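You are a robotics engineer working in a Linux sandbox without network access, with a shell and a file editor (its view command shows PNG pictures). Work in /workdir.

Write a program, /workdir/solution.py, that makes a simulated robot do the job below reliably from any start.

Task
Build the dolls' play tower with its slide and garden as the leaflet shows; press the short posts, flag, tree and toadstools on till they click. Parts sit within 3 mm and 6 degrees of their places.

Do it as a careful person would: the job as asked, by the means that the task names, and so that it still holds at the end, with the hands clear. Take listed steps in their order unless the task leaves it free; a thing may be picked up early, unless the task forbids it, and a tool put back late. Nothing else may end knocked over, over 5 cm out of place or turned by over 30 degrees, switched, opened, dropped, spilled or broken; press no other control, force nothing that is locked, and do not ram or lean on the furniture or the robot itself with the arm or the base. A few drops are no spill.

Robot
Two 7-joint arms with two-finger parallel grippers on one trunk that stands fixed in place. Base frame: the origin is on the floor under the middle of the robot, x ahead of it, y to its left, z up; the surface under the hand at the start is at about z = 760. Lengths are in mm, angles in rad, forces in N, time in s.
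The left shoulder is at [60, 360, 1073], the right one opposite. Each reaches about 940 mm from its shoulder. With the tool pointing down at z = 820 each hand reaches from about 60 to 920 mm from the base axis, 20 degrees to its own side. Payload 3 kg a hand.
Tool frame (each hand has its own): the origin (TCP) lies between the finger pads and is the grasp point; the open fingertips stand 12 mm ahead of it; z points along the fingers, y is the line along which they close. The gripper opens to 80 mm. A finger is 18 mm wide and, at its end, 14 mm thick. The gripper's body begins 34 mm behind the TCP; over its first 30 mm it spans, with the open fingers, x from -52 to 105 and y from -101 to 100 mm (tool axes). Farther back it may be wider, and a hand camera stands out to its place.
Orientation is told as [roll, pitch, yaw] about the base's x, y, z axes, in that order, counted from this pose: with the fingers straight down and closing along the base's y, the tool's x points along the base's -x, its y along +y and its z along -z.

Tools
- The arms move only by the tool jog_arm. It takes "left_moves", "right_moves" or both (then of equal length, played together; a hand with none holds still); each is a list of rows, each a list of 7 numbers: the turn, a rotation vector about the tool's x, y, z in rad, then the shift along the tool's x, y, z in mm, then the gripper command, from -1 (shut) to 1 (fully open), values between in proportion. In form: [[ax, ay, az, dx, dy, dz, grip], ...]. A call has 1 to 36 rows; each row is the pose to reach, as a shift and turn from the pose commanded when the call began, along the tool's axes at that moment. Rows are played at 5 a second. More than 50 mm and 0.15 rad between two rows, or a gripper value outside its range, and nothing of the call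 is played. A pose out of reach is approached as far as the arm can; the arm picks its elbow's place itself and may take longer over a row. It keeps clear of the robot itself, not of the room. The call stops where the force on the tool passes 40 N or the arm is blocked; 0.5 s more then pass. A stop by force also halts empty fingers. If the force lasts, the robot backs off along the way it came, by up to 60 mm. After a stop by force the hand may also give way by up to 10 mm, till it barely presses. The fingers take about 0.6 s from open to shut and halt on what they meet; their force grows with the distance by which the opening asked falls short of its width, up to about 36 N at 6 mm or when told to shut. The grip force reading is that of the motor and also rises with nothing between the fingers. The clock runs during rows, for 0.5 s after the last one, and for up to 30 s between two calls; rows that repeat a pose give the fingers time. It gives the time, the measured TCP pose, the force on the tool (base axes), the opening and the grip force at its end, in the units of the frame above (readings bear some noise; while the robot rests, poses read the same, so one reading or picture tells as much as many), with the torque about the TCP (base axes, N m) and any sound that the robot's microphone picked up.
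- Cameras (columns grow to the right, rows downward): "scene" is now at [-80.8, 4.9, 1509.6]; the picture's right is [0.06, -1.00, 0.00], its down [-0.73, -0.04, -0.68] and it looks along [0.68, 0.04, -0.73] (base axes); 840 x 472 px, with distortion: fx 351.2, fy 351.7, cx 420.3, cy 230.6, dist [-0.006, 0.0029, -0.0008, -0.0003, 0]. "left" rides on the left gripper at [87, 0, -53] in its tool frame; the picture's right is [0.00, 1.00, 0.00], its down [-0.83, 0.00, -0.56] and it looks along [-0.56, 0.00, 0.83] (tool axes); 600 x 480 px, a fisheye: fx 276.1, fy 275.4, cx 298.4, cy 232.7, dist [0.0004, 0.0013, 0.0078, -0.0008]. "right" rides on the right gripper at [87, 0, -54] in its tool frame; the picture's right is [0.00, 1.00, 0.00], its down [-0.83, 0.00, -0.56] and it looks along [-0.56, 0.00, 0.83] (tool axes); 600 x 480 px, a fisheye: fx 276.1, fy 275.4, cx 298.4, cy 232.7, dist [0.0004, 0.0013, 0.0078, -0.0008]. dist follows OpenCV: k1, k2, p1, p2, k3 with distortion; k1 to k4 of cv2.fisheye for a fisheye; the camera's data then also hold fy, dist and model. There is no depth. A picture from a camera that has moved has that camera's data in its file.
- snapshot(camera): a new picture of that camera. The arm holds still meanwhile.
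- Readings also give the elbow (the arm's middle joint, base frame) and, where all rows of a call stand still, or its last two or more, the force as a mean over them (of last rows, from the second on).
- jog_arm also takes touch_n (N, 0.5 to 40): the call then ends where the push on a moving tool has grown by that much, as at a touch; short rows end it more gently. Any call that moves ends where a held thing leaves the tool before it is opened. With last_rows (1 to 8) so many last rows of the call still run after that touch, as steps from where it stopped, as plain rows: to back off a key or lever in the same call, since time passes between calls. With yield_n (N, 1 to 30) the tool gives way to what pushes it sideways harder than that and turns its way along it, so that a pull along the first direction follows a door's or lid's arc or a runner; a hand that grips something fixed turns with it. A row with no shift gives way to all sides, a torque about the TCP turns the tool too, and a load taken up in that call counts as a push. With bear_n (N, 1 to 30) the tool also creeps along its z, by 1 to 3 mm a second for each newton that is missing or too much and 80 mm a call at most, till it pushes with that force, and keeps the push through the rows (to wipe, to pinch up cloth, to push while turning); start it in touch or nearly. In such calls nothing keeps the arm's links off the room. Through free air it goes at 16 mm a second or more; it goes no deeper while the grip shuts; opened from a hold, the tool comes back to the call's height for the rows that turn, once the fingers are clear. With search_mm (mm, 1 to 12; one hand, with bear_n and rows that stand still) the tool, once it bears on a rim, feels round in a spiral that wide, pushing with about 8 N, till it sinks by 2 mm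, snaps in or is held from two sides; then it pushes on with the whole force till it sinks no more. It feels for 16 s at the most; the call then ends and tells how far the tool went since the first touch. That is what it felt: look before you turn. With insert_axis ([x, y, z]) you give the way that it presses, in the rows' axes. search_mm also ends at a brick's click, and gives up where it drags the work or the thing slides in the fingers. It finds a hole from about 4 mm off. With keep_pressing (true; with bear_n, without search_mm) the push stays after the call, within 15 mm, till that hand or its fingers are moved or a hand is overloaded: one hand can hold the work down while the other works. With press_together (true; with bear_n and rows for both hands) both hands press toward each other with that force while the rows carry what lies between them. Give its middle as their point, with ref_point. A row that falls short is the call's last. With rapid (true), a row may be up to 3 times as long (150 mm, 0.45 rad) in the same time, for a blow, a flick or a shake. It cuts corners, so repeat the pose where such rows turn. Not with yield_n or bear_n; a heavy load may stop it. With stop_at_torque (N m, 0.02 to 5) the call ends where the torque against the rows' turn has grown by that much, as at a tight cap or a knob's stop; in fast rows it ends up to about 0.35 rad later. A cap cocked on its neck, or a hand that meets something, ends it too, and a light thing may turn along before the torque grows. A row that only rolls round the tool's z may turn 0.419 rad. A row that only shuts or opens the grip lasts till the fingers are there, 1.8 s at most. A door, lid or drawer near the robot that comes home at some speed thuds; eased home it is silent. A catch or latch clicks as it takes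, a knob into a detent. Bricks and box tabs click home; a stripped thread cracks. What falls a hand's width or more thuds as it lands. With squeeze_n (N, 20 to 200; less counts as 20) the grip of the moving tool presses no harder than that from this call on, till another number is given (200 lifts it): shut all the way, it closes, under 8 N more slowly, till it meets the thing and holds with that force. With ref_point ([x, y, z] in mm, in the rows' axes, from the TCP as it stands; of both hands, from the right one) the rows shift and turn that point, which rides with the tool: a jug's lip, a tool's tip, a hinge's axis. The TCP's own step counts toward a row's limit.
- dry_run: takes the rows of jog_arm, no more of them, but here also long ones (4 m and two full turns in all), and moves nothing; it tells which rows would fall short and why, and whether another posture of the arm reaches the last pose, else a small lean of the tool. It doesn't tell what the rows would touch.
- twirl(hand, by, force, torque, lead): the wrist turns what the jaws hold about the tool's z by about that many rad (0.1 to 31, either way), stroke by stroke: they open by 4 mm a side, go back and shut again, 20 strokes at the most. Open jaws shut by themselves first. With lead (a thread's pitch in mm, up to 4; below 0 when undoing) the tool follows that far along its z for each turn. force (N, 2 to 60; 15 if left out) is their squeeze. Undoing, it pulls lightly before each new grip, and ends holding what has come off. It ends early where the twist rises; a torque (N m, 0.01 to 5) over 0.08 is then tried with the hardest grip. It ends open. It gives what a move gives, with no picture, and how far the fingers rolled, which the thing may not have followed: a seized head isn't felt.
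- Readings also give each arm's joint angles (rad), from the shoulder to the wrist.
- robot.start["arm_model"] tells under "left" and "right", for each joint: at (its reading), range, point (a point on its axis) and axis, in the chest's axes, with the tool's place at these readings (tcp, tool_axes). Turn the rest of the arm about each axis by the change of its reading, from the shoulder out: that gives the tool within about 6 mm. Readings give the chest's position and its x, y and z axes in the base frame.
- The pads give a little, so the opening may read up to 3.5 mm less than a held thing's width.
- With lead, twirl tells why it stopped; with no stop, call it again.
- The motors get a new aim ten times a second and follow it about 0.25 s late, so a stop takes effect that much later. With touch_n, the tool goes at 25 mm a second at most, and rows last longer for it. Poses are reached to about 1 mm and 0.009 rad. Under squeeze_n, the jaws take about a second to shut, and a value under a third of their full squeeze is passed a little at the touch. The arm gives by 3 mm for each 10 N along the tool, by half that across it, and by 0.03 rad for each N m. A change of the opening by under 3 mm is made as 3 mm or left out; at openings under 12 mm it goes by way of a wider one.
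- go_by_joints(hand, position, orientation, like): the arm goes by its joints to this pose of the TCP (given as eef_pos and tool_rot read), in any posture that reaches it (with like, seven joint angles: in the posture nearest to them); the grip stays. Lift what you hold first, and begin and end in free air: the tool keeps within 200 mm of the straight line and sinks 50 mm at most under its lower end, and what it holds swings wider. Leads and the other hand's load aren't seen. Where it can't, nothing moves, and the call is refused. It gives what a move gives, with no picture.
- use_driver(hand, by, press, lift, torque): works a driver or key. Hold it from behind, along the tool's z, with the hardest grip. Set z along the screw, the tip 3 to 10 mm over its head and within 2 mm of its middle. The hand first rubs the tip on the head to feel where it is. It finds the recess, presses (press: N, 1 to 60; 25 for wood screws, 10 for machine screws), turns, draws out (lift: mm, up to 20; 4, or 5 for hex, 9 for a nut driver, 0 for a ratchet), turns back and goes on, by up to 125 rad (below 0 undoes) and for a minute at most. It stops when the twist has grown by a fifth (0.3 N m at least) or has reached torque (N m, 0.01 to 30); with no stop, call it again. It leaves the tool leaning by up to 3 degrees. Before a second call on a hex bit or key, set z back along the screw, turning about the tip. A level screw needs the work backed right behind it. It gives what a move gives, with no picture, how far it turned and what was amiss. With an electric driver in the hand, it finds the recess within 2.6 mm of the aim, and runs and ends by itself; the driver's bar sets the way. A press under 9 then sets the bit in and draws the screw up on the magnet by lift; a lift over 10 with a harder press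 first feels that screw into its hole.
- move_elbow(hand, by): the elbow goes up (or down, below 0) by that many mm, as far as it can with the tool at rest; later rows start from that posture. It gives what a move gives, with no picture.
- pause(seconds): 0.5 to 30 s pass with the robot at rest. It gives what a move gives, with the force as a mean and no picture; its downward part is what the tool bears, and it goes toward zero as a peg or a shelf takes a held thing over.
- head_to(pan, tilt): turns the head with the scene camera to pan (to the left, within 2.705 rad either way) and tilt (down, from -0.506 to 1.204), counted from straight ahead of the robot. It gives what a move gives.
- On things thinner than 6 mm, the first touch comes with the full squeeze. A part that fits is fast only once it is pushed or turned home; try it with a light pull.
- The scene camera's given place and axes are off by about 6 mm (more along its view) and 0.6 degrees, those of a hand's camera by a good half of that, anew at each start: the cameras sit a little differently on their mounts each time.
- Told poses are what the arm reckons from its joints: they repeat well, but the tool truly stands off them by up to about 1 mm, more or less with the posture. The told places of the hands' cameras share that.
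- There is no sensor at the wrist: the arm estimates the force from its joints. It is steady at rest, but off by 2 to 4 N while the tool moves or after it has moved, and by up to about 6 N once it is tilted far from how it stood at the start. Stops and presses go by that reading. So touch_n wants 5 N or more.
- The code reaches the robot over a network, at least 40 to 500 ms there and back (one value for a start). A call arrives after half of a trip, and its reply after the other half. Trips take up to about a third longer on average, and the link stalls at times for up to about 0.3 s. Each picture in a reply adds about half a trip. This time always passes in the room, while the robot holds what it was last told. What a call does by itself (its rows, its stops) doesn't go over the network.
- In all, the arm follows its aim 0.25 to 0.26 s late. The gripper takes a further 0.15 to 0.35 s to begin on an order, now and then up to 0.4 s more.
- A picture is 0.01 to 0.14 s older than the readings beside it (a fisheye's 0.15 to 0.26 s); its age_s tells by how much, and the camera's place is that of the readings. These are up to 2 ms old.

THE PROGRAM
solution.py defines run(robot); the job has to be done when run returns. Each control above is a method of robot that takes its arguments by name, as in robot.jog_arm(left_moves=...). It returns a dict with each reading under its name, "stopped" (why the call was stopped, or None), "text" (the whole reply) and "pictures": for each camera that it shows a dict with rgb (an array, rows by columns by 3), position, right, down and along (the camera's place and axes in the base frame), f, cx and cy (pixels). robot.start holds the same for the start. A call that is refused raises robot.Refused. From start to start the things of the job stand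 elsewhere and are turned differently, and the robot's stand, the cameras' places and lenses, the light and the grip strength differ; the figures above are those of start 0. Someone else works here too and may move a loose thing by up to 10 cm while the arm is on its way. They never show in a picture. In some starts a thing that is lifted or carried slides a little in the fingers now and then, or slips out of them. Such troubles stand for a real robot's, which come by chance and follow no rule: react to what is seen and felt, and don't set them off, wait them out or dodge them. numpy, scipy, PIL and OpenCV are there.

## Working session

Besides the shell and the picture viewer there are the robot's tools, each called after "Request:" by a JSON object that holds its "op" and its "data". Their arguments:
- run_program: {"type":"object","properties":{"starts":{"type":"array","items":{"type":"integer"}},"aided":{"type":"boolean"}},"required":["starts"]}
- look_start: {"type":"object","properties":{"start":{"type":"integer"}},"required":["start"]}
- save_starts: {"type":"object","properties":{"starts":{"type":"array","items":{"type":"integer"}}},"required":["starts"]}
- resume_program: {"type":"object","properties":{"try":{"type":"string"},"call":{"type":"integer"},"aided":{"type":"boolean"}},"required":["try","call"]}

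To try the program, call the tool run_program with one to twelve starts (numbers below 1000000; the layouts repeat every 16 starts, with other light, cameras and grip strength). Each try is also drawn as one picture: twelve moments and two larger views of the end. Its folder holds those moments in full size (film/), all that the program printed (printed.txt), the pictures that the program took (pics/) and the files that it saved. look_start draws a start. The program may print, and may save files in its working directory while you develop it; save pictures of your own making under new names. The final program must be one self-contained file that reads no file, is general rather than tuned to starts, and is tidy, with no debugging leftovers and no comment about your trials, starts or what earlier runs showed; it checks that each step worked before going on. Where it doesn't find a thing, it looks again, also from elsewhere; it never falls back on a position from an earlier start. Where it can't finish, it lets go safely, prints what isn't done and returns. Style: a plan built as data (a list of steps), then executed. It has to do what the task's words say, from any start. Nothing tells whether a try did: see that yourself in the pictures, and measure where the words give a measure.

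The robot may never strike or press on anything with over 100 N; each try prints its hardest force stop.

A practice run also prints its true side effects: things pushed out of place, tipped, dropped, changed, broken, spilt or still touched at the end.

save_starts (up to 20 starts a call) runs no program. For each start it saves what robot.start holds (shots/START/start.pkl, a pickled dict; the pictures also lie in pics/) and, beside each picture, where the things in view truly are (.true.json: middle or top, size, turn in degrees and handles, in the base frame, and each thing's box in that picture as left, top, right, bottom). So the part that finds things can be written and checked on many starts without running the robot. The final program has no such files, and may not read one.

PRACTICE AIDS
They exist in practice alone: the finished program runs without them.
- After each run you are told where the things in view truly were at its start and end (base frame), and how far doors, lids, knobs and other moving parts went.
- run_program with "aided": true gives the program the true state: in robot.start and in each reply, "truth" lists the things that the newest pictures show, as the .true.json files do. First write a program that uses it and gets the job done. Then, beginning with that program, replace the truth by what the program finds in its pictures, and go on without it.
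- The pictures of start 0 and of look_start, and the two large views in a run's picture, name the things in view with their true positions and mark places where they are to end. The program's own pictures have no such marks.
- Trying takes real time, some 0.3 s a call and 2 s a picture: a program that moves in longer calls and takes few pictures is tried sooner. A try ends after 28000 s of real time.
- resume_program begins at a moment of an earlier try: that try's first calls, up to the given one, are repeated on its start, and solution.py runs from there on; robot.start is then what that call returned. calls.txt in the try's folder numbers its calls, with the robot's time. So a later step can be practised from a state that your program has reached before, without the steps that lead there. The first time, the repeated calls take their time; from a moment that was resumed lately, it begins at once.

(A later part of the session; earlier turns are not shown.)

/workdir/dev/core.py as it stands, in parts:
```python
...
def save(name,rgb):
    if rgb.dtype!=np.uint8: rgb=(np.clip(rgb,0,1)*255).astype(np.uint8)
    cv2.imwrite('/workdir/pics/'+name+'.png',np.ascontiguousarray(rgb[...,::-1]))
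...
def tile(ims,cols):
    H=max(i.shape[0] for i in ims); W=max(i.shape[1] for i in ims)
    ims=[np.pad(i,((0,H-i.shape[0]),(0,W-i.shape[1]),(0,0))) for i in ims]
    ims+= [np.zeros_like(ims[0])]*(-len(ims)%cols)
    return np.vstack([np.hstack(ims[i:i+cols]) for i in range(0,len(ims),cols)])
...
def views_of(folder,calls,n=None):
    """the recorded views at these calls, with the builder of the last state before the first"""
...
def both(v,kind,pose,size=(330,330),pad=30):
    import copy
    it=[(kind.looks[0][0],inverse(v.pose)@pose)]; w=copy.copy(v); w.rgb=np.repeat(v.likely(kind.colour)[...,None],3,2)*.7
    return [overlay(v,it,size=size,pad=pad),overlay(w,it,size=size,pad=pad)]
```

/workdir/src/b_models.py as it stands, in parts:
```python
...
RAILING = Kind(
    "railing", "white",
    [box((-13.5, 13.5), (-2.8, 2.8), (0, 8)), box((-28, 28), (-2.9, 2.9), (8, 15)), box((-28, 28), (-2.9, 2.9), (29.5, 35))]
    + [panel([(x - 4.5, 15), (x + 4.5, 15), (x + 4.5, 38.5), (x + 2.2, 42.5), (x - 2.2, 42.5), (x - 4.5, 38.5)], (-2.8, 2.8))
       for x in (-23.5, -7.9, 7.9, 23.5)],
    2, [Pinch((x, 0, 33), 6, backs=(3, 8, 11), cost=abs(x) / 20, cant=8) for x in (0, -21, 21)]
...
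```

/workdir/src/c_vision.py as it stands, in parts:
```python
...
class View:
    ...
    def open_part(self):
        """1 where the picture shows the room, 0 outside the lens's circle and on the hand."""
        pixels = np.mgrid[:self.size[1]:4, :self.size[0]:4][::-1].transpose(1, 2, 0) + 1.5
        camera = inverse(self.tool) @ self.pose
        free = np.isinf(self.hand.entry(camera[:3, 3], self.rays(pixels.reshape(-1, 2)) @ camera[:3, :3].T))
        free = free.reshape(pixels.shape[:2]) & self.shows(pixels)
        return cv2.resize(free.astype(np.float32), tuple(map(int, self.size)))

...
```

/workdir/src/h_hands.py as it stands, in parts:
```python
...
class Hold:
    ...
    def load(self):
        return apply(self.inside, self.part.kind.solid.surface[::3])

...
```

```bash
cd /workdir; cat dev/core.py dev/rec.py dev/ed.py dev/ev.py dev/t22.py dev/synth.py; ls runs; ls shots | head -50
```

```text
import glob,pickle,sys,os,json,time
for _f in sorted(glob.glob('/workdir/src/[a-y]_*.py')):
    exec(compile(open(_f).read(),_f,'exec'))
class FakeRobot:
    class Refused(Exception): pass
    def __init__(s,start): s.start=start
def save(name,rgb):
    if rgb.dtype!=np.uint8: rgb=(np.clip(rgb,0,1)*255).astype(np.uint8)
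    cv2.imwrite('/workdir/pics/'+name+'.png',np.ascontiguousarray(rgb[...,::-1]))
def overlay(view,items,k=4,pad=14,size=None,flip=True,whole=False):
    """items: (shape, pose in camera frame)"""
    px=np.vstack([view.pixels(apply(T,s.outline(inverse(T)[:3,3],2000)[0])) for s,T in items]+[np.zeros((0,2))])
    px=px[(np.abs(px)<2000).all(1)]
    if whole or not len(px): lo=np.zeros(2);hi=view.size
    else: lo=np.maximum(px.min(0)-pad,0).astype(int); hi=np.minimum(px.max(0)+pad,view.size).astype(int)
    if size:
        k=min(size[0]/(hi-lo)[0],size[1]/(hi-lo)[1]); c=(lo+hi)/2; W,H=size
    else:
        c=(lo+hi)/2; W,H=((hi-lo)*k).astype(int)
    M=np.array([[k,0,W/2-k*c[0]],[0,k,H/2-k*c[1]]])
    if flip: M=np.array([[-k,0,W/2+k*c[0]],[0,-k,H/2+k*c[1]]])
    im=(np.clip(cv2.warpAffine(view.rgb,M,(int(W),int(H)),flags=cv2.INTER_CUBIC),0,1)*255).astype(np.uint8)
    for u in px@M[:,:2].T+M[:,2]:
        cv2.circle(im,(int(round(u[0]*16)),int(round(u[1]*16))),14 if k>1.6 else 6,(255,255,0),-1,cv2.LINE_AA,4)
    return im
def ortho(view,cam,o,ex,ey,w,h,res=5,step=10,grid=True):
    u=(np.arange(int(w*res))+.5)/res-w/2; v=h/2-(np.arange(int(h*res))+.5)/res
    P=np.asarray(o,float)+u[None,:,None]*np.asarray(ex,float)+v[:,None,None]*np.asarray(ey,float)
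    im=(np.clip(cv2.remap(view.rgb,view.pixels(apply(inverse(cam),P)).astype(np.float32),None,cv2.INTER_CUBIC),0,1)*255).astype(np.uint8)
    if grid:
      for k in range(-60,61):
        x=int(round((k*step+w/2)*res-.5)); y=int(round((h/2-k*step)*res-.5))
        if 0<=x<im.shape[1]:
            im[::4,x]=(255,255,255) if k else (0,0,255); cv2.putText(im,str(k*step),(x+2,12),0,.4,(0,0,0),1)
        if 0<=y<im.shape[0]:
            im[y,::4]=(255,255,255) if k else (0,0,255); cv2.putText(im,str(k*step),(2,y-2),0,.4,(0,0,0),1)
    return im
def tile(ims,cols):
    H=max(i.shape[0] for i in ims); W=max(i.shape[1] for i in ims)
    ims=[np.pad(i,((0,H-i.shape[0]),(0,W-i.shape[1]),(0,0))) for i in ims]
    ims+= [np.zeros_like(ims[0])]*(-len(ims)%cols)
    return np.vstack([np.hstack(ims[i:i+cols]) for i in range(0,len(ims),cols)])
def truth(s):
    T={}
    for c in ['scene','left','right']:
        for t in json.load(open(f'/workdir/shots/{s}/pics/000_{c}.true.json'))['things']:
            T[(t['name'],tuple(t['centre']))]=t
    o={}
    for t in T.values(): o.setdefault(t['name'],[]).append(t)
    return o
np.set_printoptions(precision=2,suppress=True,linewidth=160)
class Replay:
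    class Refused(Exception): pass
    class End(BaseException): pass
    def __init__(s,folder,stop=None):
        f=glob.glob(f'/workdir/runs/{folder}*/rec.pkl')[0]
        s.start,s.log=pickle.load(open(f,'rb')); s.n=0; s.stop=stop
    def __getattr__(s,name):
        def call(**kw):
            if s.n>=len(s.log) or s.n==s.stop: raise s.End()
            nm,k,rep=s.log[s.n]; s.n+=1
            if nm!=name: print('replay diverged at',s.n,nm,name); raise s.End()
            if isinstance(rep,tuple): raise s.Refused(rep[1])
            rep=dict(rep)
            if rep.get('pictures'): rep['pictures']={c:{**p,'rgb':cv2.imdecode(p['rgb'],1)} for c,p in rep['pictures'].items()}
            return rep
        return call
class _U(pickle.Unpickler):
    def persistent_load(s,p):
        K={k.name:k for k in [k for k,_ in KIT]+[TRAY,PLATE]}
        return {'kind':lambda n:K[n],'step':lambda n:[x for x in PLAN if x.name==n][0],'robot':lambda n:None,'cls':lambda n:globals()[n]}[p[0]](p[1])
def state(folder,n,robot=None):
    b=Builder.__new__(Builder); b.__dict__.update(_U(open(glob.glob(f'/workdir/runs/{folder}*/state_{n}.pkl')[0],'rb')).load())
    for a in b.arms: a.robot=robot
    return b
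def trace(*a): print(*a)
def tilt_of(g): return round(math.degrees(math.atan2(g.tool[2,0],-g.tool[2,2])))
def replay(folder,n,stop,show=None):
    """runs the builder on recorded replies from state n up to call stop; gives builder and the views with snapshots of hold/table"""
    R=Replay(folder); base=0
    if R.start.get('clock',1)>0.5: base=min(int(f.split('state_')[1][:-4]) for f in glob.glob(f'/workdir/runs/{folder}*/state_*.pkl'))
    R.n=n-base; R.stop=stop-base; b=state(folder,n,R); seen={}; _l=Arm.look; _p=Arm.play; last=[None]
    def note():
        if last[0]:
            k,v=last[0]; seen[k]=(v,[(t.kind,t.pose.copy()) for t in b.table.things]); last[0]=None
    def look(self):
        note(); v=_l(self); last[0]=(R.n+base,v); return v
    def play(self,*a,**k):
        note(); return _p(self,*a,**k)
    Arm.look=look; Arm.play=play
    try:
        for st in b.open_steps(): b.carry_out(st)
    except R.End: pass
    except Trouble as e: print('Trouble',e)
    finally: note(); Arm.look=_l; Arm.play=_p
    return b,seen
def shown(seen,k,names,size=(420,420),also=(),pad=25):
    v,things=seen[k]; cam=inverse(v.pose)
    c=[(np.linalg.norm(p[:3,3]-v.tool[:3,3]),kd,p) for kd,p in things if kd.name in names]
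    _,kd,p=min(c,key=lambda x:x[0])
    return overlay(v,[(kd.looks[0][0],cam@p)]+[(sh,cam@things[-1][1]) for sh in also],size=size,pad=pad)
def views_of(folder,calls,n=None):
    """the recorded views at these calls, with the builder of the last state before the first"""
    ns=sorted(int(f.split('state_')[1][:-4]) for f in glob.glob(f'/workdir/runs/{folder}*/state_*.pkl'))
    b=state(folder,n or max([k for k in ns if k<=calls[0]] or ns[:1])); R=Replay(folder); base=ns[0] if R.start.get('clock',1)>0.5 else 0; out=[]
    for c in calls:
        while R.log[c-1-base][0]!='snapshot': c+=1
        nm,k,rep=R.log[c-1-base]; arm=[a for a in b.arms if a.name==k['camera']][0]; p=rep['pictures'][arm.name]
        w=next((r[arm.name+'_width'] for _,_,r in R.log[c-1-base::-1] if arm.name+'_width' in r),80.)
        v=View({**p,'rgb':cv2.imdecode(p['rgb'],1)},arm); v.tool=v.told@inverse(arm.camera); v.hand=hand_in_view(w); out.append(v)
    return b,out
def both(v,kind,pose,size=(330,330),pad=30):
    import copy
    it=[(kind.looks[0][0],inverse(v.pose)@pose)]; w=copy.copy(v); w.rgb=np.repeat(v.likely(kind.colour)[...,None],3,2)*.7
    return [overlay(v,it,size=size,pad=pad),overlay(w,it,size=size,pad=pad)]
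# dev only: records replies for replay, saves the state at each step for resuming
import pickle as _pk, traceback as _tb, time as _tm, os as _os, json as _js
np.set_printoptions(precision=2,suppress=True,linewidth=200)
_R=[None]
_LOG=open('trace.txt','w')
def trace(*a): print(f'[{_R[0].base+len(_R[0].log)}]' if _R[0] else '',*a,file=_LOG,flush=True)
class _Rec:
    def __init__(s,r): s._r=r; s.start=r.start; s.Refused=r.Refused; s.log=[]; s.base=0
    def __getattr__(s,name):
        f=getattr(s._r,name)
        def call(**kw):
            try: rep=f(**kw)
            except s.Refused as e:
                s.log.append((name,kw,('refused',str(e)))); trace('REFUSED',name,e); raise
            d=dict(rep)
            if d.get('pictures'): d['pictures']={c:{**p,'rgb':cv2.imencode('.jpg',np.asarray(p['rgb']),[1,98,cv2.IMWRITE_JPEG_SAMPLING_FACTOR,cv2.IMWRITE_JPEG_SAMPLING_FACTOR_444])[1]} for c,p in d['pictures'].items()}
            s.log.append((name,kw,d)); return rep
        return call
_KINDS={k.name:k for k in [k for k,_ in KIT]+[TRAY,PLATE]}
class _P(_pk.Pickler):
    def persistent_id(s,o):
        if isinstance(o,Kind): return ('kind',o.name)
        if isinstance(o,Step) and any(o is x for x in PLAN): return ('step',o.name)
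        if isinstance(o,_Rec): return ('robot',0)
        if isinstance(o,type) and globals().get(o.__name__) is o and o.__module__==Kind.__module__: return ('cls',o.__name__)
class _U(_pk.Unpickler):
    def persistent_load(s,p):
        return {'kind':lambda n:_KINDS[n],'step':lambda n:[x for x in PLAN if x.name==n][0],'robot':lambda n:_R[0],'cls':lambda n:globals()[n]}[p[0]](p[1])
_run=run; _carry=Builder.carry_out
_CFG=_js.load(open('/workdir/dev/cfg.json'))
class _Stop(BaseException): pass
def _saving(self,step,*a):
    n=_R[0].base+len(_R[0].log)
    if step.name==_CFG.get('until'): raise _Stop()
    with open(f'state_{n}.pkl','wb') as f: _P(f).dump(self.__dict__)
    trace('state',step.name); return _carry(self,step,*a)
Builder.carry_out=_saving
def run(robot):
    r=_R[0]=_Rec(robot); t=_tm.time()
    try:
        if robot.start.get('clock',1)>0.5 and _CFG.get('state'):
            r.base=int(_CFG['state'].split('state_')[1].split('.')[0])
            def init(self,robot):
                self.__dict__.update(_U(open(_CFG['state'],'rb')).load())
            Builder.__init__=init; Builder.prepare=lambda self:None
            def skipping(self,step,*a):
                if not any(p.step is step for p in self.table.parts): return _saving(self,step,*a)
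            Builder.carry_out=skipping
        _run(r)
    except _Stop: pass
    except Exception as e: trace(_tb.format_exc()); print(repr(e))
    finally:
        _pk.dump((robot.start,r.log),open('rec.pkl','wb')); print('calls',len(r.log),'real s',round(_tm.time()-t),'cpu s',round(_tm.process_time()))
def sub(f,a,b):
    f='/workdir/src/'+f if '/' not in f else f
    s=open(f).read(); assert a in s,(f,a); open(f,'w').write(s.replace(a,b,1))
def span(f,a,b,new):
    f='/workdir/src/'+f
    s=open(f).read(); i=s.index(a); j=s.index(b,i) if b else len(s); open(f,'w').write(s[:i]+new+s[j:])
# scores seat and hold estimates on recorded insertions
from core import *
import core,re
from t18 import calviews
core.trace=lambda *a:None
def mounts(folder):
    f=f'/tmp/mounts_{folder}.pkl'
    if not os.path.exists(f):
        o={}
        for side in('left','right'):
            b,arm,vs=calviews(folder,side); b.table.parts=[]; arm.mount=np.eye(4)
            k=[i for i,v in enumerate(vs) if abs(v.tool[2,3]-1090)>3 or abs(v.tool[2,2]+1)>1e-3][0]
            b.calibrate(arm,vs[k:k+6]); o[side]=arm.mount; print(side,arm.mount[:3,3],rotation_vector(arm.mount)/DEG,b.table.plate.pose[:3,3])
        pickle.dump(o,open(f,'wb'))
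    return pickle.load(open(f,'rb'))
class Done(BaseException): pass
def cases(folder):
    L=open(f'/workdir/runs/{folder}/trace.txt').read().split('\n'); out=[]; cur=None
    for l in L:
        m=re.match(r'\[(\d+)\] (\S+)(.*)',l)
        if not m: continue
        n,w=int(m[1]),m[2]
        if w=='state': cur=dict(n=n,name=m[3].strip(),ok=True,moves=0)
        elif cur is None: continue
        elif w=='==': cur['moves']+=1; cur['ok']&=cur['name'] in m[3] and 'None' not in m[3]
        elif w in('TROUBLE','locate'): cur['ok']=False
        elif w=='sunk': cur['sunk']=n; cur.setdefault('first',n)
        elif w=='placed' and cur['ok'] and 'sunk' in cur: out.append(cur); cur=None
    return out
def gather(folder,new=True):
    """the views, hold and table just before each insertion"""
    R=Replay(folder); M=mounts(folder); out=[]
    for c in cases(folder):
        b=state(folder,c['n'],R); R.n=c['n']; got={'views':[]}
        mv=b.next_move([s for s in PLAN if s.name==c['name']][0])
        if new:
            for a in b.arms: a.mount=M[a.name]
            b.table.move_plate(b.table.plate.pose)
        _i,_l,_e,_r=Handler.insert,Arm.look,Arm.expect,Table.review
        def ins(self,*a): raise Done()
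        def look(self): v=_l(self); got['views'].append(v); return v
        Handler.insert=ins; Arm.look=look; Arm.expect=lambda *a:None; Table.review=lambda *a:None
        try:
            b.pick(mv.part,mv.take); got['inside']=b.hold.inside.copy(); b.lift(); b.place(mv)
        except Done:
            arm=mv.take.arm; arm._read(R.log[c['first']-1][2]); first=arm.pose; arm._read(R.log[c['sunk']-1][2])
            yield c['name'],b,mv,got['views'][-3:],got['inside'],first,arm.pose
        except (Trouble,R.End) as e: pass
        finally: Handler.insert,Arm.look,Arm.expect,Table.review=_i,_l,_e,_r
def estimate(b,mv,views,inside):
    b.hold.inside=inside
    for k,v in enumerate(views):
        b.hold.arm.pose=v.tool; b.inspect_hold(v); seat=b.find_seat(views[max(k-1,0):k+1],mv.step)
    return seat
if __name__=='__main__':
  for folder in sys.argv[1:]:
    for name,b,mv,views,inside,first,last in gather(folder):
        seat=estimate(b,mv,views,inside); h=b.hold
        d=(last@h.inside-seat)[:3,3]; ax=unit(last[:3,0]*[1,1,0]); ay=np.cross(UP,ax)
        print(f'{folder[4:]} {name:13s}{h.arm.name[0]} err cam-x {d@ax:5.1f} side {d@ay:5.1f} z {d[2]:5.1f} | first z {(first@h.inside-seat)[2,3]:5.1f} | hold',(inverse(h.grip.frame)@inverse(inside)@h.inside@h.grip.frame)[:3,3].round(1),(rotation_vector(inverse(inside)@h.inside)/DEG).round(0))
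from core import *
def why(b,part,target,travel,without=()):
    pl=Planner(b.table,part,*without)
    for nm,pose,lift in(('take',part.pose,LIFT),('put',target,travel+LIFT)):
      for arm in b.arms:
        rows=[]
        for g in grips(part.kind):
            if abs(tilt_of(g))>62: continue
            for al in part.kind.turns:
                t=pose@al@g.tool
                if all(map(arm.reaches,(t,shift(z=lift)@t,t@STAND_OFF))):
                    r=pl.room(arm,t,g.opening,True); rows.append((round(min(r[0],r[1]-6),1),round(r[0],1),round(r[1]),tilt_of(g),round(arm.spin(t)/DEG),round(pl.strain(arm,t,g.opening,lift,1e3),1),round(pl.overhang(t,g.opening))))
        print(nm,arm.name,len(rows),sorted(rows,reverse=True)[:3])
def plan_picture(b,lo=(330,-620),hi=(1080,520),k=.8):
    im=np.full((int((hi[0]-lo[0])*k),int((hi[1]-lo[1])*k),3),255,np.uint8); T=b.table
    for pts,c in((T.clutter,1),(T.obstacles(),0)):
        for p in pts[np.argsort(pts[:,2])]:
            h=int(np.clip((p[2]-760)*1.2,0,255)); cv2.circle(im,(int((hi[1]-p[1])*k),int((hi[0]-p[0])*k)),3 if c else 1,(255-h,200-int(h*.7),h) if c else (0,h,200-h//2),-1)
    return im
if __name__=='__main__':
    b=state('015_start9',51); p=b.loose(SANDPIT)[0]; l=b.loose(LADDER)[0]; print([(t.kind.name,t.lost) for t in b.table.parts if t.lost],len(b.table.bare_spots))
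    why(b,p,b.table.seat(PLAN[0]),5,[l]); why(b,l,shift(*b.table.bare_spots[0]),0); a=plan_picture(b)
    b=state('015_start7',594); p=b.loose(CROWN)[0]; print(p.pose[:3,3]); why(b,p,b.table.seat(PLAN[-1]),9)
    save('v',np.vstack([a[:450],plan_picture(b)[:450]]))
from core import *
def synth(s):
    tr=truth(s); T=Table()
    def P(t,flip=0,dx=0): return shift(t['centre'][0],t['centre'][1],t['foot_top_z'][0])@turn(z=t['yaw']*DEG+flip)@shift(dx)
    T.plate=Thing(PLATE,P(tr['tower lawn plate'][0]))
    d=P(tr['tower deck'][0])@turn(z=np.pi/2); sp=P(tr['toy sandpit'][0])@turn(z=np.pi/2); d[2,3]=sp[2,3]=760
    T.trays=[Thing(TRAY,d@shift(23,-30)),Thing(TRAY,sp@shift(-42,45))]
    add=lambda k,p:T.parts.append(Thing(k,p))
    add(DECK,d@shift(z=12)); add(ROOF,d@shift(138,-2,4)); add(RAILING,d@shift(0,-94,5)); add(RAILING,d@shift(138,-94,5))
    for y in(36,-8,-52,-96): add(SHORT_POST,d@shift(-133,y,5)); add(TALL_POST,d@shift(-88,y,4))
    add(SANDPIT,sp@shift(z=4)); add(LADDER,P(tr['toy ladder'][0],np.pi,-1.8)); add(SLIDE,P(tr['slide chute'][0]))
    add(TRUNK,sp@shift(-90,2,5)); add(CROWN,sp@shift(-89,91,4)); add(FLAG,sp@shift(-175,-2.5,4)@turn(z=-np.pi/2))
    add(TOADSTOOL,sp@shift(-175,48,4)); add(TOADSTOOL,sp@shift(-175,106,4))
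    g=level_grid(56.).reshape(-1,3)+UP*760
    T.bare_spots=g[(T.beyond_work(g)<0)&(np.abs(g[:,1])<330)&(np.min([b.outside(g) for b in T.trays+[T.plate]],0)>68)&(g[:,0]>330)]
    T.holders=[(p.kind,p.pose) for p in T.parts if not p.kind.stands]
    c=np.stack(np.meshgrid(np.arange(-150,-60,8.),np.arange(-183,-85,8.),np.arange(16,180,8.)),-1).reshape(-1,3)
    c=c[np.abs(c[:,0]+112)<55-c[:,2]/5]
    T.clutter=apply(sp,c).astype(np.float32)
    st=pickle.load(open(f'/workdir/shots/{s}/start.pkl','rb')); b=Builder(FakeRobot(st)); b.table=T
    return b
if __name__=='__main__':
  for s in map(int,sys.argv[1:]):
    b=synth(s); T=b.table; print('start',s,T.plate.pose[:2,3],round(heading(T.plate.pose)/DEG))
    for st in PLAN:
      for _ in range(4):
        t=time.time()
        try: m=b.next_move(st)
        except Trouble:
            p=b.loose(st.kind)[0]; print(' ',st.name,'NONE',f'{time.time()-t:.1f}s'); p.step=st; p.pose=T.plate.pose@st.seat; break
        p=m.part; pl=Planner(T,p); g=m.take.grip
        print(f' {st.name if m.step else "ASIDE "+p.kind.name:13s}{m.take.arm.name[0]} c{m.cost:5.1f} tilt{tilt_of(g):4d} g{g.cost:4.1f} | '+' | '.join(f'c{r.cost:4.1f} spin{r.arm.spin(r.tool)/DEG:5.0f} str{r.arm.stretch(r.tool):4.0f} room{pl.room(r.arm,r.tool,g.opening,True)[0]:5.1f},{pl.room(r.arm,r.tool,g.opening,True)[1]:3.0f} ov{pl.overhang(r.tool,g.opening):3.0f}' for r in(m.take,m.put)),f'{time.time()-t:.1f}s','' if m.step else m.put.part[:2,3])
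        p.step=m.step; p.pose=m.put.part
        if m.step: break
002_start1
003_start0
004_start6
005_start6
006_start6
007_start6
008_start0
008_start5
009_start0
010_start0
011_start0
012_start0
013_start0
014_start0
014_start7
015_start0
015_start4
015_start7
015_start9
0
1
10
11
12
13
14
15
2
3
4
5
6
7
8
9
```

View /workdir/runs/015_start4/film.png

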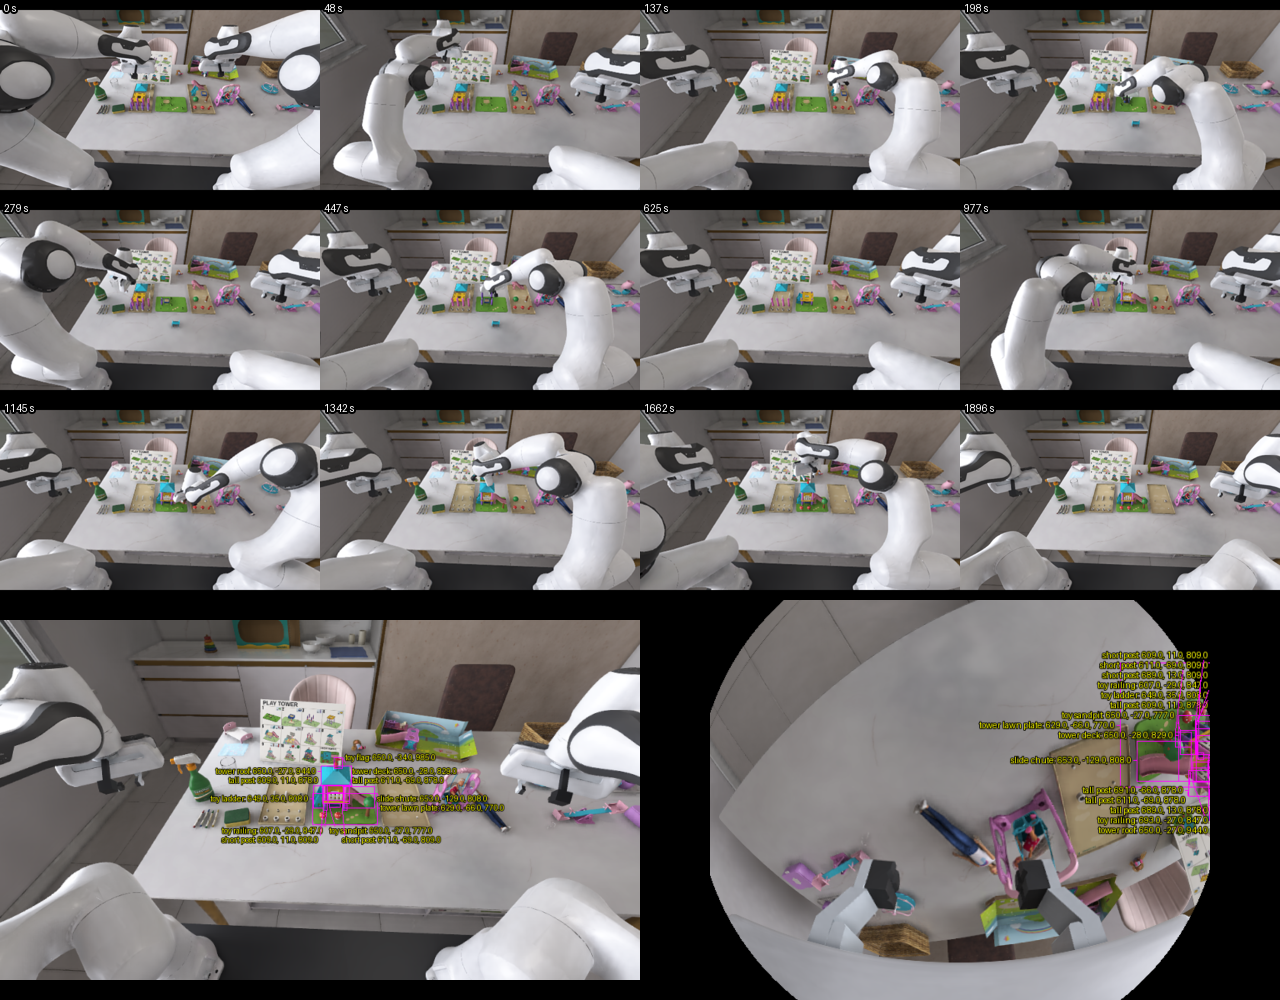

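```bash
cd /workdir; grep -n "TROUBLE\|unsure\|moved\|locate\|SLID\|search\|short\b.*[0-9] " runs/015_start{4,7,0}/trace.txt | cut -c1-230 | grep -v "short post" | head -90
```

```text
runs/015_start4/trace.txt:14:[65] unsure crown 0.39 117 8
runs/015_start4/trace.txt:17:[73] unsure deck 0.35 113 13
runs/015_start4/trace.txt:34:[94] unsure deck 0.45 107 14
runs/015_start4/trace.txt:36:[94] moved tall post [-1.67 73.05  0.13] 0.0 0.7 10
runs/015_start4/trace.txt:37:[94] unsure tall post 0.21 200 13
runs/015_start4/trace.txt:38:[94] TROUBLE not where it was: tall post, tall post
runs/015_start4/trace.txt:41:[98] unsure deck 0.34 126 14
runs/015_start4/trace.txt:58:[119] locate tall post [598. 165. 764.] 0 0.65 272 [598. 210. 764.] 0 0.60 215 [598. 165. 764.] 0 0.65 272 [598. 210. 764.] 0 0.60 215
runs/015_start4/trace.txt:59:[119] unsure tall post 0.04 67 6
runs/015_start4/trace.txt:60:[125] locate tall post [598. 209. 764.] 0 0.63 238 [598. 209. 764.] 0 0.63 238
runs/015_start4/trace.txt:64:[134] hold [-0.4 -0.5 -0.5] [ 0.5 -1.2  0.1] 0.81 211 [-2.5 -0.5 -0.4] [ 0.6 -4.   0.2] 0.96 254 SLID
runs/015_start4/trace.txt:65:[134] unsure railing 0.45 163 10
runs/015_start4/trace.txt:141:[226] unsure tall post 0.24 74 9
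runs/015_start4/trace.txt:142:[226] TROUBLE not where it was: tall post
runs/015_start4/trace.txt:161:[250] locate tall post [599. 166. 764.] 0 0.66 255 [599. 166. 764.] 0 0.66 255
runs/015_start4/trace.txt:162:[250] moved railing [-1.12 66.96  0.1 ] 0.01 0.92 8
runs/015_start4/trace.txt:186:[282] TROUBLE the fingers shut to 0.0 mm
runs/015_start4/trace.txt:189:[291] TROUBLE the fingers shut to 0.0 mm
runs/015_start4/trace.txt:190:[294] unsure tall post 0.37 232 4
runs/015_start4/trace.txt:192:[298] unsure railing 0.43 390 6
runs/015_start4/trace.txt:194:[298] TROUBLE the railing does not show clearly
runs/015_start4/trace.txt:195:[306] locate railing [686. 123. 766.] 0 0.65 381 [686. 191. 756.] 1 0.63 368 [686. 123. 765.] 0 0.62 363 [686. 191. 756.] 1 0.63 368 [659. 127. 792.] 90 0.46 220 [718. 191. 789.] 85 0.58 333 [686. 192
runs/015_start4/trace.txt:196:[306] unsure tall post 0.33 98 6
runs/015_start4/trace.txt:214:[326] search [-0.7   4.38  0.55] stopped in row 2 (left hand): it sank and bears again, or is held from two sides; the commanded pose is now the measured one
runs/015_start4/trace.txt:236:[351] search [ 0.75  2.24 -0.06] stopped in row 2 (left hand): it sank and bears again, or is held from two sides; the commanded pose is now the measured one
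runs/015_start4/trace.txt:244:[366] unsure tall post 0.32 105 10
runs/015_start4/trace.txt:356:[483] TROUBLE the trunk does not sit in its place
runs/015_start4/trace.txt:357:[491] locate trunk
runs/015_start4/trace.txt:358:[497] locate trunk [ 579. -154.  769.] 0 0.56 159 [ 578. -154.  768.] 0 0.55 156
runs/015_start4/trace.txt:362:[507] hold [1.4 1.3 0.7] [-0.3 -0.1 -0. ] 0.68 142 [ 3.7  1.  -0.9] [-0.9  4.2 -0.5] 0.84 180 SLID
runs/015_start4/trace.txt:377:[517] search [0.02 1.59 6.14] None
runs/015_start4/trace.txt:379:[518] TROUBLE the part does not go in
runs/015_start4/trace.txt:396:[533] search [ 0.05 -0.45  6.5 ] None
runs/015_start4/trace.txt:398:[534] TROUBLE the part does not go in
runs/015_start4/trace.txt:417:[550] short 14.722912705512126 0.012325316311190881 right_joint angles: [0.374, 0.515, 0.265, 1.515, -0.354, 1.213, 2.044]
runs/015_start4/trace.txt:423:[550] TROUBLE the arm fell short
runs/015_start4/trace.txt:446:[579] moved toadstool [ 18.68 -62.47  -0.73] 0.0 0.73 7
runs/015_start4/trace.txt:447:[579] TROUBLE not where it was: toadstool
runs/015_start4/trace.txt:486:[622] search [-0.66 -0.08  2.34] stopped in row 2 (right hand): it sank and bears again, or is held from two sides; the commanded pose is now the measured one
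runs/015_start4/trace.txt:512:[640] locate sandpit
runs/015_start4/trace.txt:513:[646] locate sandpit
runs/015_start4/trace.txt:514:[654] locate sandpit
runs/015_start4/trace.txt:515:[660] locate sandpit
runs/015_start4/trace.txt:516:[668] locate sandpit
runs/015_start4/trace.txt:517:[674] locate sandpit
runs/015_start4/trace.txt:518:[674] TROUBLE what is needed is not to be found
runs/015_start4/trace.txt:519:[680] locate sandpit
runs/015_start4/trace.txt:520:[686] locate sandpit
runs/015_start4/trace.txt:521:[694] locate sandpit
runs/015_start4/trace.txt:522:[700] locate sandpit
runs/015_start4/trace.txt:523:[708] locate sandpit
runs/015_start4/trace.txt:524:[714] locate sandpit
runs/015_start4/trace.txt:525:[714] TROUBLE what is needed is not to be found
runs/015_start4/trace.txt:526:[720] locate sandpit
runs/015_start4/trace.txt:527:[726] locate sandpit
runs/015_start4/trace.txt:528:[734] locate sandpit
runs/015_start4/trace.txt:529:[740] locate sandpit
runs/015_start4/trace.txt:530:[748] locate sandpit
runs/015_start4/trace.txt:531:[754] locate sandpit
runs/015_start4/trace.txt:532:[754] TROUBLE what is needed is not to be found
runs/015_start4/trace.txt:533:[754] TROUBLE what is needed is not to be found
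runs/015_start4/trace.txt:534:[754] TROUBLE what is needed is not to be found
runs/015_start4/trace.txt:535:[754] TROUBLE what is needed is not to be found
runs/015_start4/trace.txt:536:[754] TROUBLE what is needed is not to be found
runs/015_start4/trace.txt:537:[754] TROUBLE what is needed is not to be found
runs/015_start4/trace.txt:538:[754] TROUBLE what is needed is not to be found
runs/015_start4/trace.txt:539:[754] TROUBLE what is needed is not to be found
runs/015_start4/trace.txt:540:[754] TROUBLE what is needed is not to be found
runs/015_start4/trace.txt:541:[754] TROUBLE what is needed is not to be found
runs/015_start4/trace.txt:542:[754] TROUBLE what is needed is not to be found
runs/015_start4/trace.txt:543:[754] TROUBLE what is needed is not to be found
runs/015_start4/trace.txt:544:[754] TROUBLE what is needed is not to be found
runs/015_start4/trace.txt:545:[754] TROUBLE what is needed is not to be found
runs/015_start7/trace.txt:14:[65] unsure crown 0.24 79 8
runs/015_start7/trace.txt:15:[65] TROUBLE not where it was: crown
runs/015_start7/trace.txt:16:[73] locate crown [ 670. -262.  765.] 0 0.78 368 [ 674. -282.  802.] 121 0.65 311 [ 670. -242.  772.] 52 0.67 315 [ 670. -262.  765.] 0 0.78 368 [ 668. -262.  815.] 175 0.82 385
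runs/015_start7/trace.txt:36:[102] unsure deck 0.24 150 14
runs/015_start7/trace.txt:37:[102] TROUBLE not where it was: deck
runs/015_start7/trace.txt:55:[126] locate deck [688. 218. 772.] 0 0.77 1142 [688. 217. 778.] 180 0.67 1004 [688. 217. 770.] 0 0.68 1006
runs/015_start7/trace.txt:56:[126] unsure tall post 0.4 92 6
runs/015_start7/trace.txt:60:[137] hold [ 0.9  1.3 -0.1] [-0.8 -0.5 -0.1] 0.74 236 [ 0.   1.5 -1. ] [-1.3 -3.6 -0.4] 0.92 290 SLID
runs/015_start7/trace.txt:61:[137] unsure crown 0.43 135 8
runs/015_start7/trace.txt:101:[185] unsure crown 0.43 157 12
runs/015_start7/trace.txt:140:[227] unsure railing 0.42 310 9
runs/015_start7/trace.txt:155:[237] search [-1.53 -0.37  0.77] stopped in row 2 (right hand): it sank and bears again, or is held from two sides; the commanded pose is now the measured one
runs/015_start7/trace.txt:162:[251] hold [-1.6  0.2 -1.9] [ 0.2 -0.5  0.1] 0.69 250 [-0.2  0.3 -6.3] [-1.7  0.5 -0.8] 0.85 373 SLID
runs/015_start7/trace.txt:170:[255] hold [0.3 0.1 0.4] [-0.1  0.1 -0.2] 0.67 266 [-0.7  1.6  5.8] [ 0.7 -0.7  0.6] 0.92 396 SLID
runs/015_start7/trace.txt:196:[285] search [-2.74 -1.77  2.23] stopped in row 2 (left hand): it sank and bears again, or is held from two sides; the commanded pose is now the measured one
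runs/015_start7/trace.txt:203:[299] hold [-0.2 -0.6  0.1] [-0.   0.2  0.9] 0.39 96 [-2.6  0.3 -0.1] [-0.4 13.3  2.8] 0.48 133 SLID
runs/015_start7/trace.txt:240:[330] unsure tall post 0.43 169 6
```

```bash
cd /workdir; grep -n "" runs/015_start0/trace.txt | sed -n '/railing 2/,$p' | cut -c1-200 | awk 'NR<75' | grep -v "plate \[\|host\| off " | head -60
```

```text
211:[296] state railing 2
212:[296] == railing railing 2 left 0 1 (0, 0, 33) 1.7
213:[298] unsure railing 0.36 420 6
214:[300] part [ 0.16  0.1   0.01 -0.   -0.    0.  ] 0.42 302
215:[300] TROUBLE the railing does not show clearly
216:[308] locate railing [775. 274. 765.] 0 0.48 340 [775. 274. 765.] 0 0.47 334 [659. 281. 792.] 90 0.46 307 [638. 396. 807.] 180 0.48 230
217:[308] == railing railing 2 left 0 1 (0, 0, 33) 1.7
218:[312] part [-0.26 -0.49  0.07  0.    0.   -0.02] 0.46 347
219:[317] hold [-2.4  0.3 -0. ] [ 0.3  0.5 -0.5] 0.73 219 [-7.2  0.2  6.6] [ 1.  -1.3 -0.3] 0.75 270 SLID
223:[319] hold [-0.1  0.   0.1] [0.1 0.  0.1] 0.71 262 [ 2.1 -0.1 -3.9] [ 0.4 20.4 -0.1] 0.78 181 
227:[320] touched 4.2 [0.4 0.  0.8]
228:[321] touched 4.1 [-0.1 -0.5  1.9]
229:[321] TROUBLE the hand met something
230:[323] => railing 2 0.1
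231:[325] hold [-0.  -0.   0.1] [ 0.2 -0.1  0.1] 0.55 202 [-2.  -0.1  1. ] [ 0.1 -7.8  0. ] 0.52 215 
232:[325] unsure tall post 0.36 202 6
233:[325] unsure tall post 0.42 130 9
234:[325] unsure tall post 0.31 159 7
238:[327] hold [-0.1 -0.   0.3] [-0.2 -0.6  0. ] 0.64 237 [-0.1  0.  -0. ] [-0.2 -1.9  0.2] 0.65 244 
242:[328] touched 4.2 [-0.1  0.   0.6]
243:[329] touched 4.3 [0.5 1.2 0.6]
244:[329] TROUBLE the hand met something
245:[331] => railing 2 3.0
246:[333] hold [-0.1  0.1  0.1] [ 0.   0.1 -0.1] 0.69 256 [-3.   0.1  2.7] [ 0.1 -6.9 -0. ] 0.66 261 
250:[335] hold [-0.1  0.   0. ] [ 0.  -0.1  0. ] 0.69 253 [-0.7  0.   0.4] [ 0.  -2.6  0. ] 0.68 262 
254:[336] touched 4.6 [1.6 0.4 0.3]
255:[337] touched 4.6 [1.8 0.8 1.8]
256:[337] TROUBLE the hand met something
257:[339] => None 13.6
258:[341] hold [-0.  -0.1 -0.1] [-0.  -0.1 -0. ] 0.70 255 [ 2.  -0.1 -2.4] [0.2 8.5 0.1] 0.76 253 
260:[343] hold [-0.   0.  -0.1] [ 0.1 -0.1 -0.1] 0.59 217 [ 1.3  0.  -1.2] [ 0.  10.1  0.1] 0.60 195 
262:[345] hold [-0.3 -0.1 -0. ] [ 0.1 -0.1 -0.1] 0.60 221 [-3.5 -0.6 -1.9] [-3.3  3.   0.2] 0.64 249 
264:[348] lined [-0.43 -0.14 15.76] 0.6
265:[349] sunk [-0.16 -0.37 15.85] [ 0.6 -0.5  2.2]
266:[351] sunk [-0.33 -0.45 16.01] [-0.5  1.7  1.6]
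267:[352] search [7.31 1.08 8.23] stopped in row 2 (left hand): it sank and bears again, or is held from two sides; the commanded pose is now the measured one
268:[353] sunk [7.37 1.08 8.35] [ 0.5 -0.6  0.5]
269:[353] TROUBLE the part does not go in
270:[355] => None None
271:[365] locate railing
272:[370] short 19.12336242310757 0.3777521294068544 ght_joint angles: [-2.52, 1.012, 2.297, 2.529, -0.696, 1.463, 0.634]
273:right_elbow: [-99.0, -549.0, 1287.0]
274:left joints allow a turn about the tool's z of: [0.175, -5.411]
275:chest position: [0.0, -0.1, 1073.0]
276:chest axes: [[1.0, 0.0, 0.0], [0.0, 1.0, 0.0], [0.0, 0.0, 1.0]]
277:head pan, tilt: [0.058, 0.826]
278:[371] locate railing
279:[377] locate railing
280:[383] locate railing [639. 345. 765.] 0 0.56 493 [639. 345. 764.] 0 0.58 501 [638. 345. 806.] 180 0.61 496
281:[383] TROUBLE no hand can bring the part to its place
282:[383] TROUBLE no hand can bring the part to its place
283:[383] TROUBLE no hand can bring the part to its place
284:[383] TROUBLE no hand can bring the part to its place
```

```bash
cd /workdir/dev; cat > t24.py <<'E'
from core import *
b,vs=views_of('015_start0',[298,300,317,319,361,363,365])
r=[p for p in b.table.parts if p.kind is RAILING and not p.step][0]
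ims=[]
for v in vs[:2]: ims+=both(v,RAILING,r.pose,size=(300,300))
for v in vs[2:4]:
    im=(np.clip(v.rgb,0,1)*255).astype(np.uint8)[::-1,::-1]; ims.append(cv2.resize(im[100:300,200:400],(300,300),interpolation=cv2.INTER_CUBIC))
for v in vs[4:]:
    im=(np.clip(v.rgb,0,1)*255).astype(np.uint8)[::-1,::-1]; ims.append(im[100:400,150:450])
save('v',tile(ims,5))
E
python t24.py
```

```text
(no output)
```

View /workdir/pics/v.png

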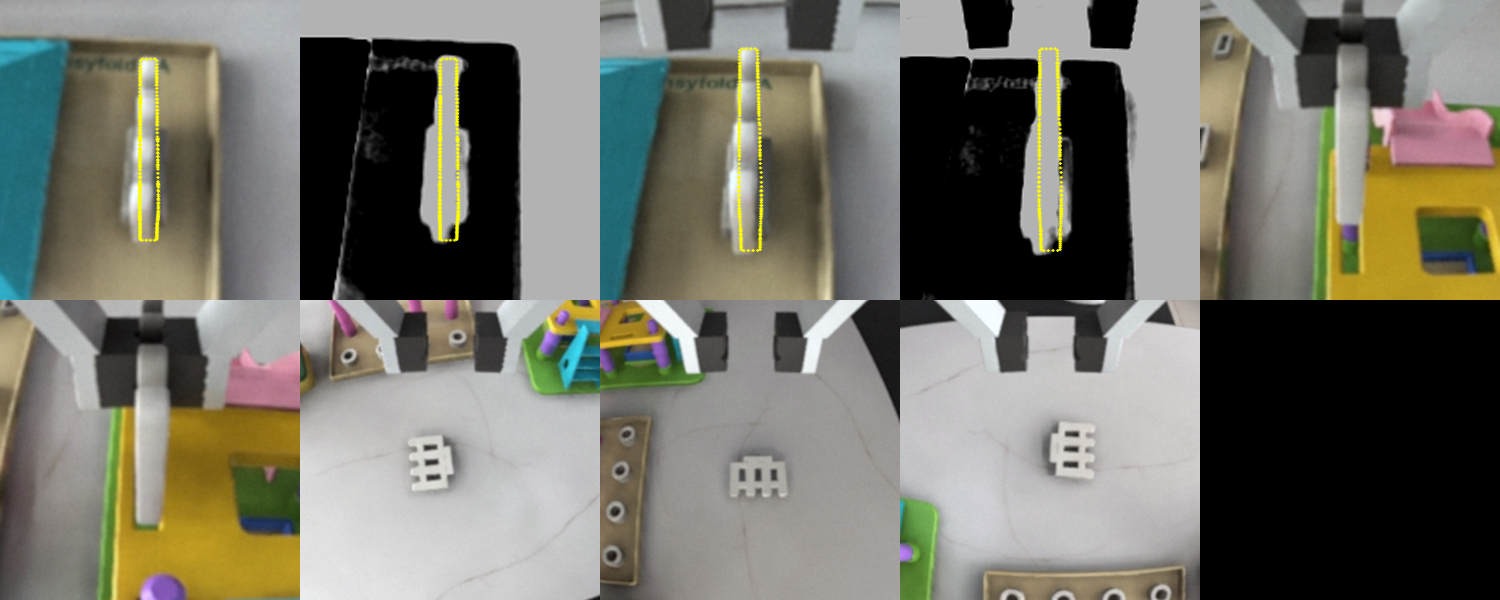

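```bash
cd /workdir/dev; cat > t25.py <<'E'
from core import *
b,vs=views_of('015_start7',[3,65,137,300])
ims=[]
for v in vs:
    im=(np.clip(v.rgb*(0.55+0.45*v.open_part[...,None]**np.array([1,1,1])),0,1)*255).astype(np.uint8)
    cs,_=cv2.findContours((v.open_part>.5).astype(np.uint8),cv2.RETR_LIST,cv2.CHAIN_APPROX_NONE); im=(np.clip(v.rgb,0,1)*255).astype(np.uint8).copy(); cv2.drawContours(im,cs,-1,(255,0,0),1)
    ims.append(im[150:])
save('v',tile(ims,2))
E
python t25.py; python - <<'E'
import json
for t in json.load(open('/workdir/shots/9/pics/000_scene.true.json'))['things']: print({k:v for k,v in t.items() if k in('name','size','foot_top_z')})
E
```

```text
{'name': 'tower lawn plate', 'size': [260.0, 170.0, 20.0], 'foot_top_z': [760.0, 780.0]}
{'name': 'toy sandpit', 'size': [44.0, 44.0, 18.0], 'foot_top_z': [764.0, 782.0]}
{'name': 'tall post', 'size': [17.0, 17.0, 89.0], 'foot_top_z': [764.0, 853.0]}
{'name': 'tall post', 'size': [17.0, 17.0, 89.0], 'foot_top_z': [764.0, 853.0]}
{'name': 'tall post', 'size': [17.0, 17.0, 89.0], 'foot_top_z': [764.0, 853.0]}
{'name': 'tall post', 'size': [17.0, 17.0, 89.0], 'foot_top_z': [764.0, 853.0]}
{'name': 'tower deck', 'size': [104.0, 104.0, 9.0], 'foot_top_z': [772.0, 780.0]}
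{'name': 'slide chute', 'size': [127.0, 50.0, 79.0], 'foot_top_z': [764.0, 843.0]}
{'name': 'toy ladder', 'size': [51.0, 48.0, 79.0], 'foot_top_z': [764.0, 843.0]}
{'name': 'toy railing', 'size': [56.0, 6.0, 42.0], 'foot_top_z': [765.0, 808.0]}
{'name': 'toy railing', 'size': [56.0, 6.0, 42.0], 'foot_top_z': [765.0, 808.0]}
{'name': 'tower roof', 'size': [112.0, 112.0, 60.0], 'foot_top_z': [764.0, 824.0]}
{'name': 'short post', 'size': [16.0, 16.0, 79.0], 'foot_top_z': [765.0, 844.0]}
{'name': 'short post', 'size': [16.0, 16.0, 79.0], 'foot_top_z': [765.0, 844.0]}
{'name': 'short post', 'size': [16.0, 16.0, 79.0], 'foot_top_z': [765.0, 844.0]}
{'name': 'short post', 'size': [16.0, 16.0, 79.0], 'foot_top_z': [765.0, 844.0]}
```

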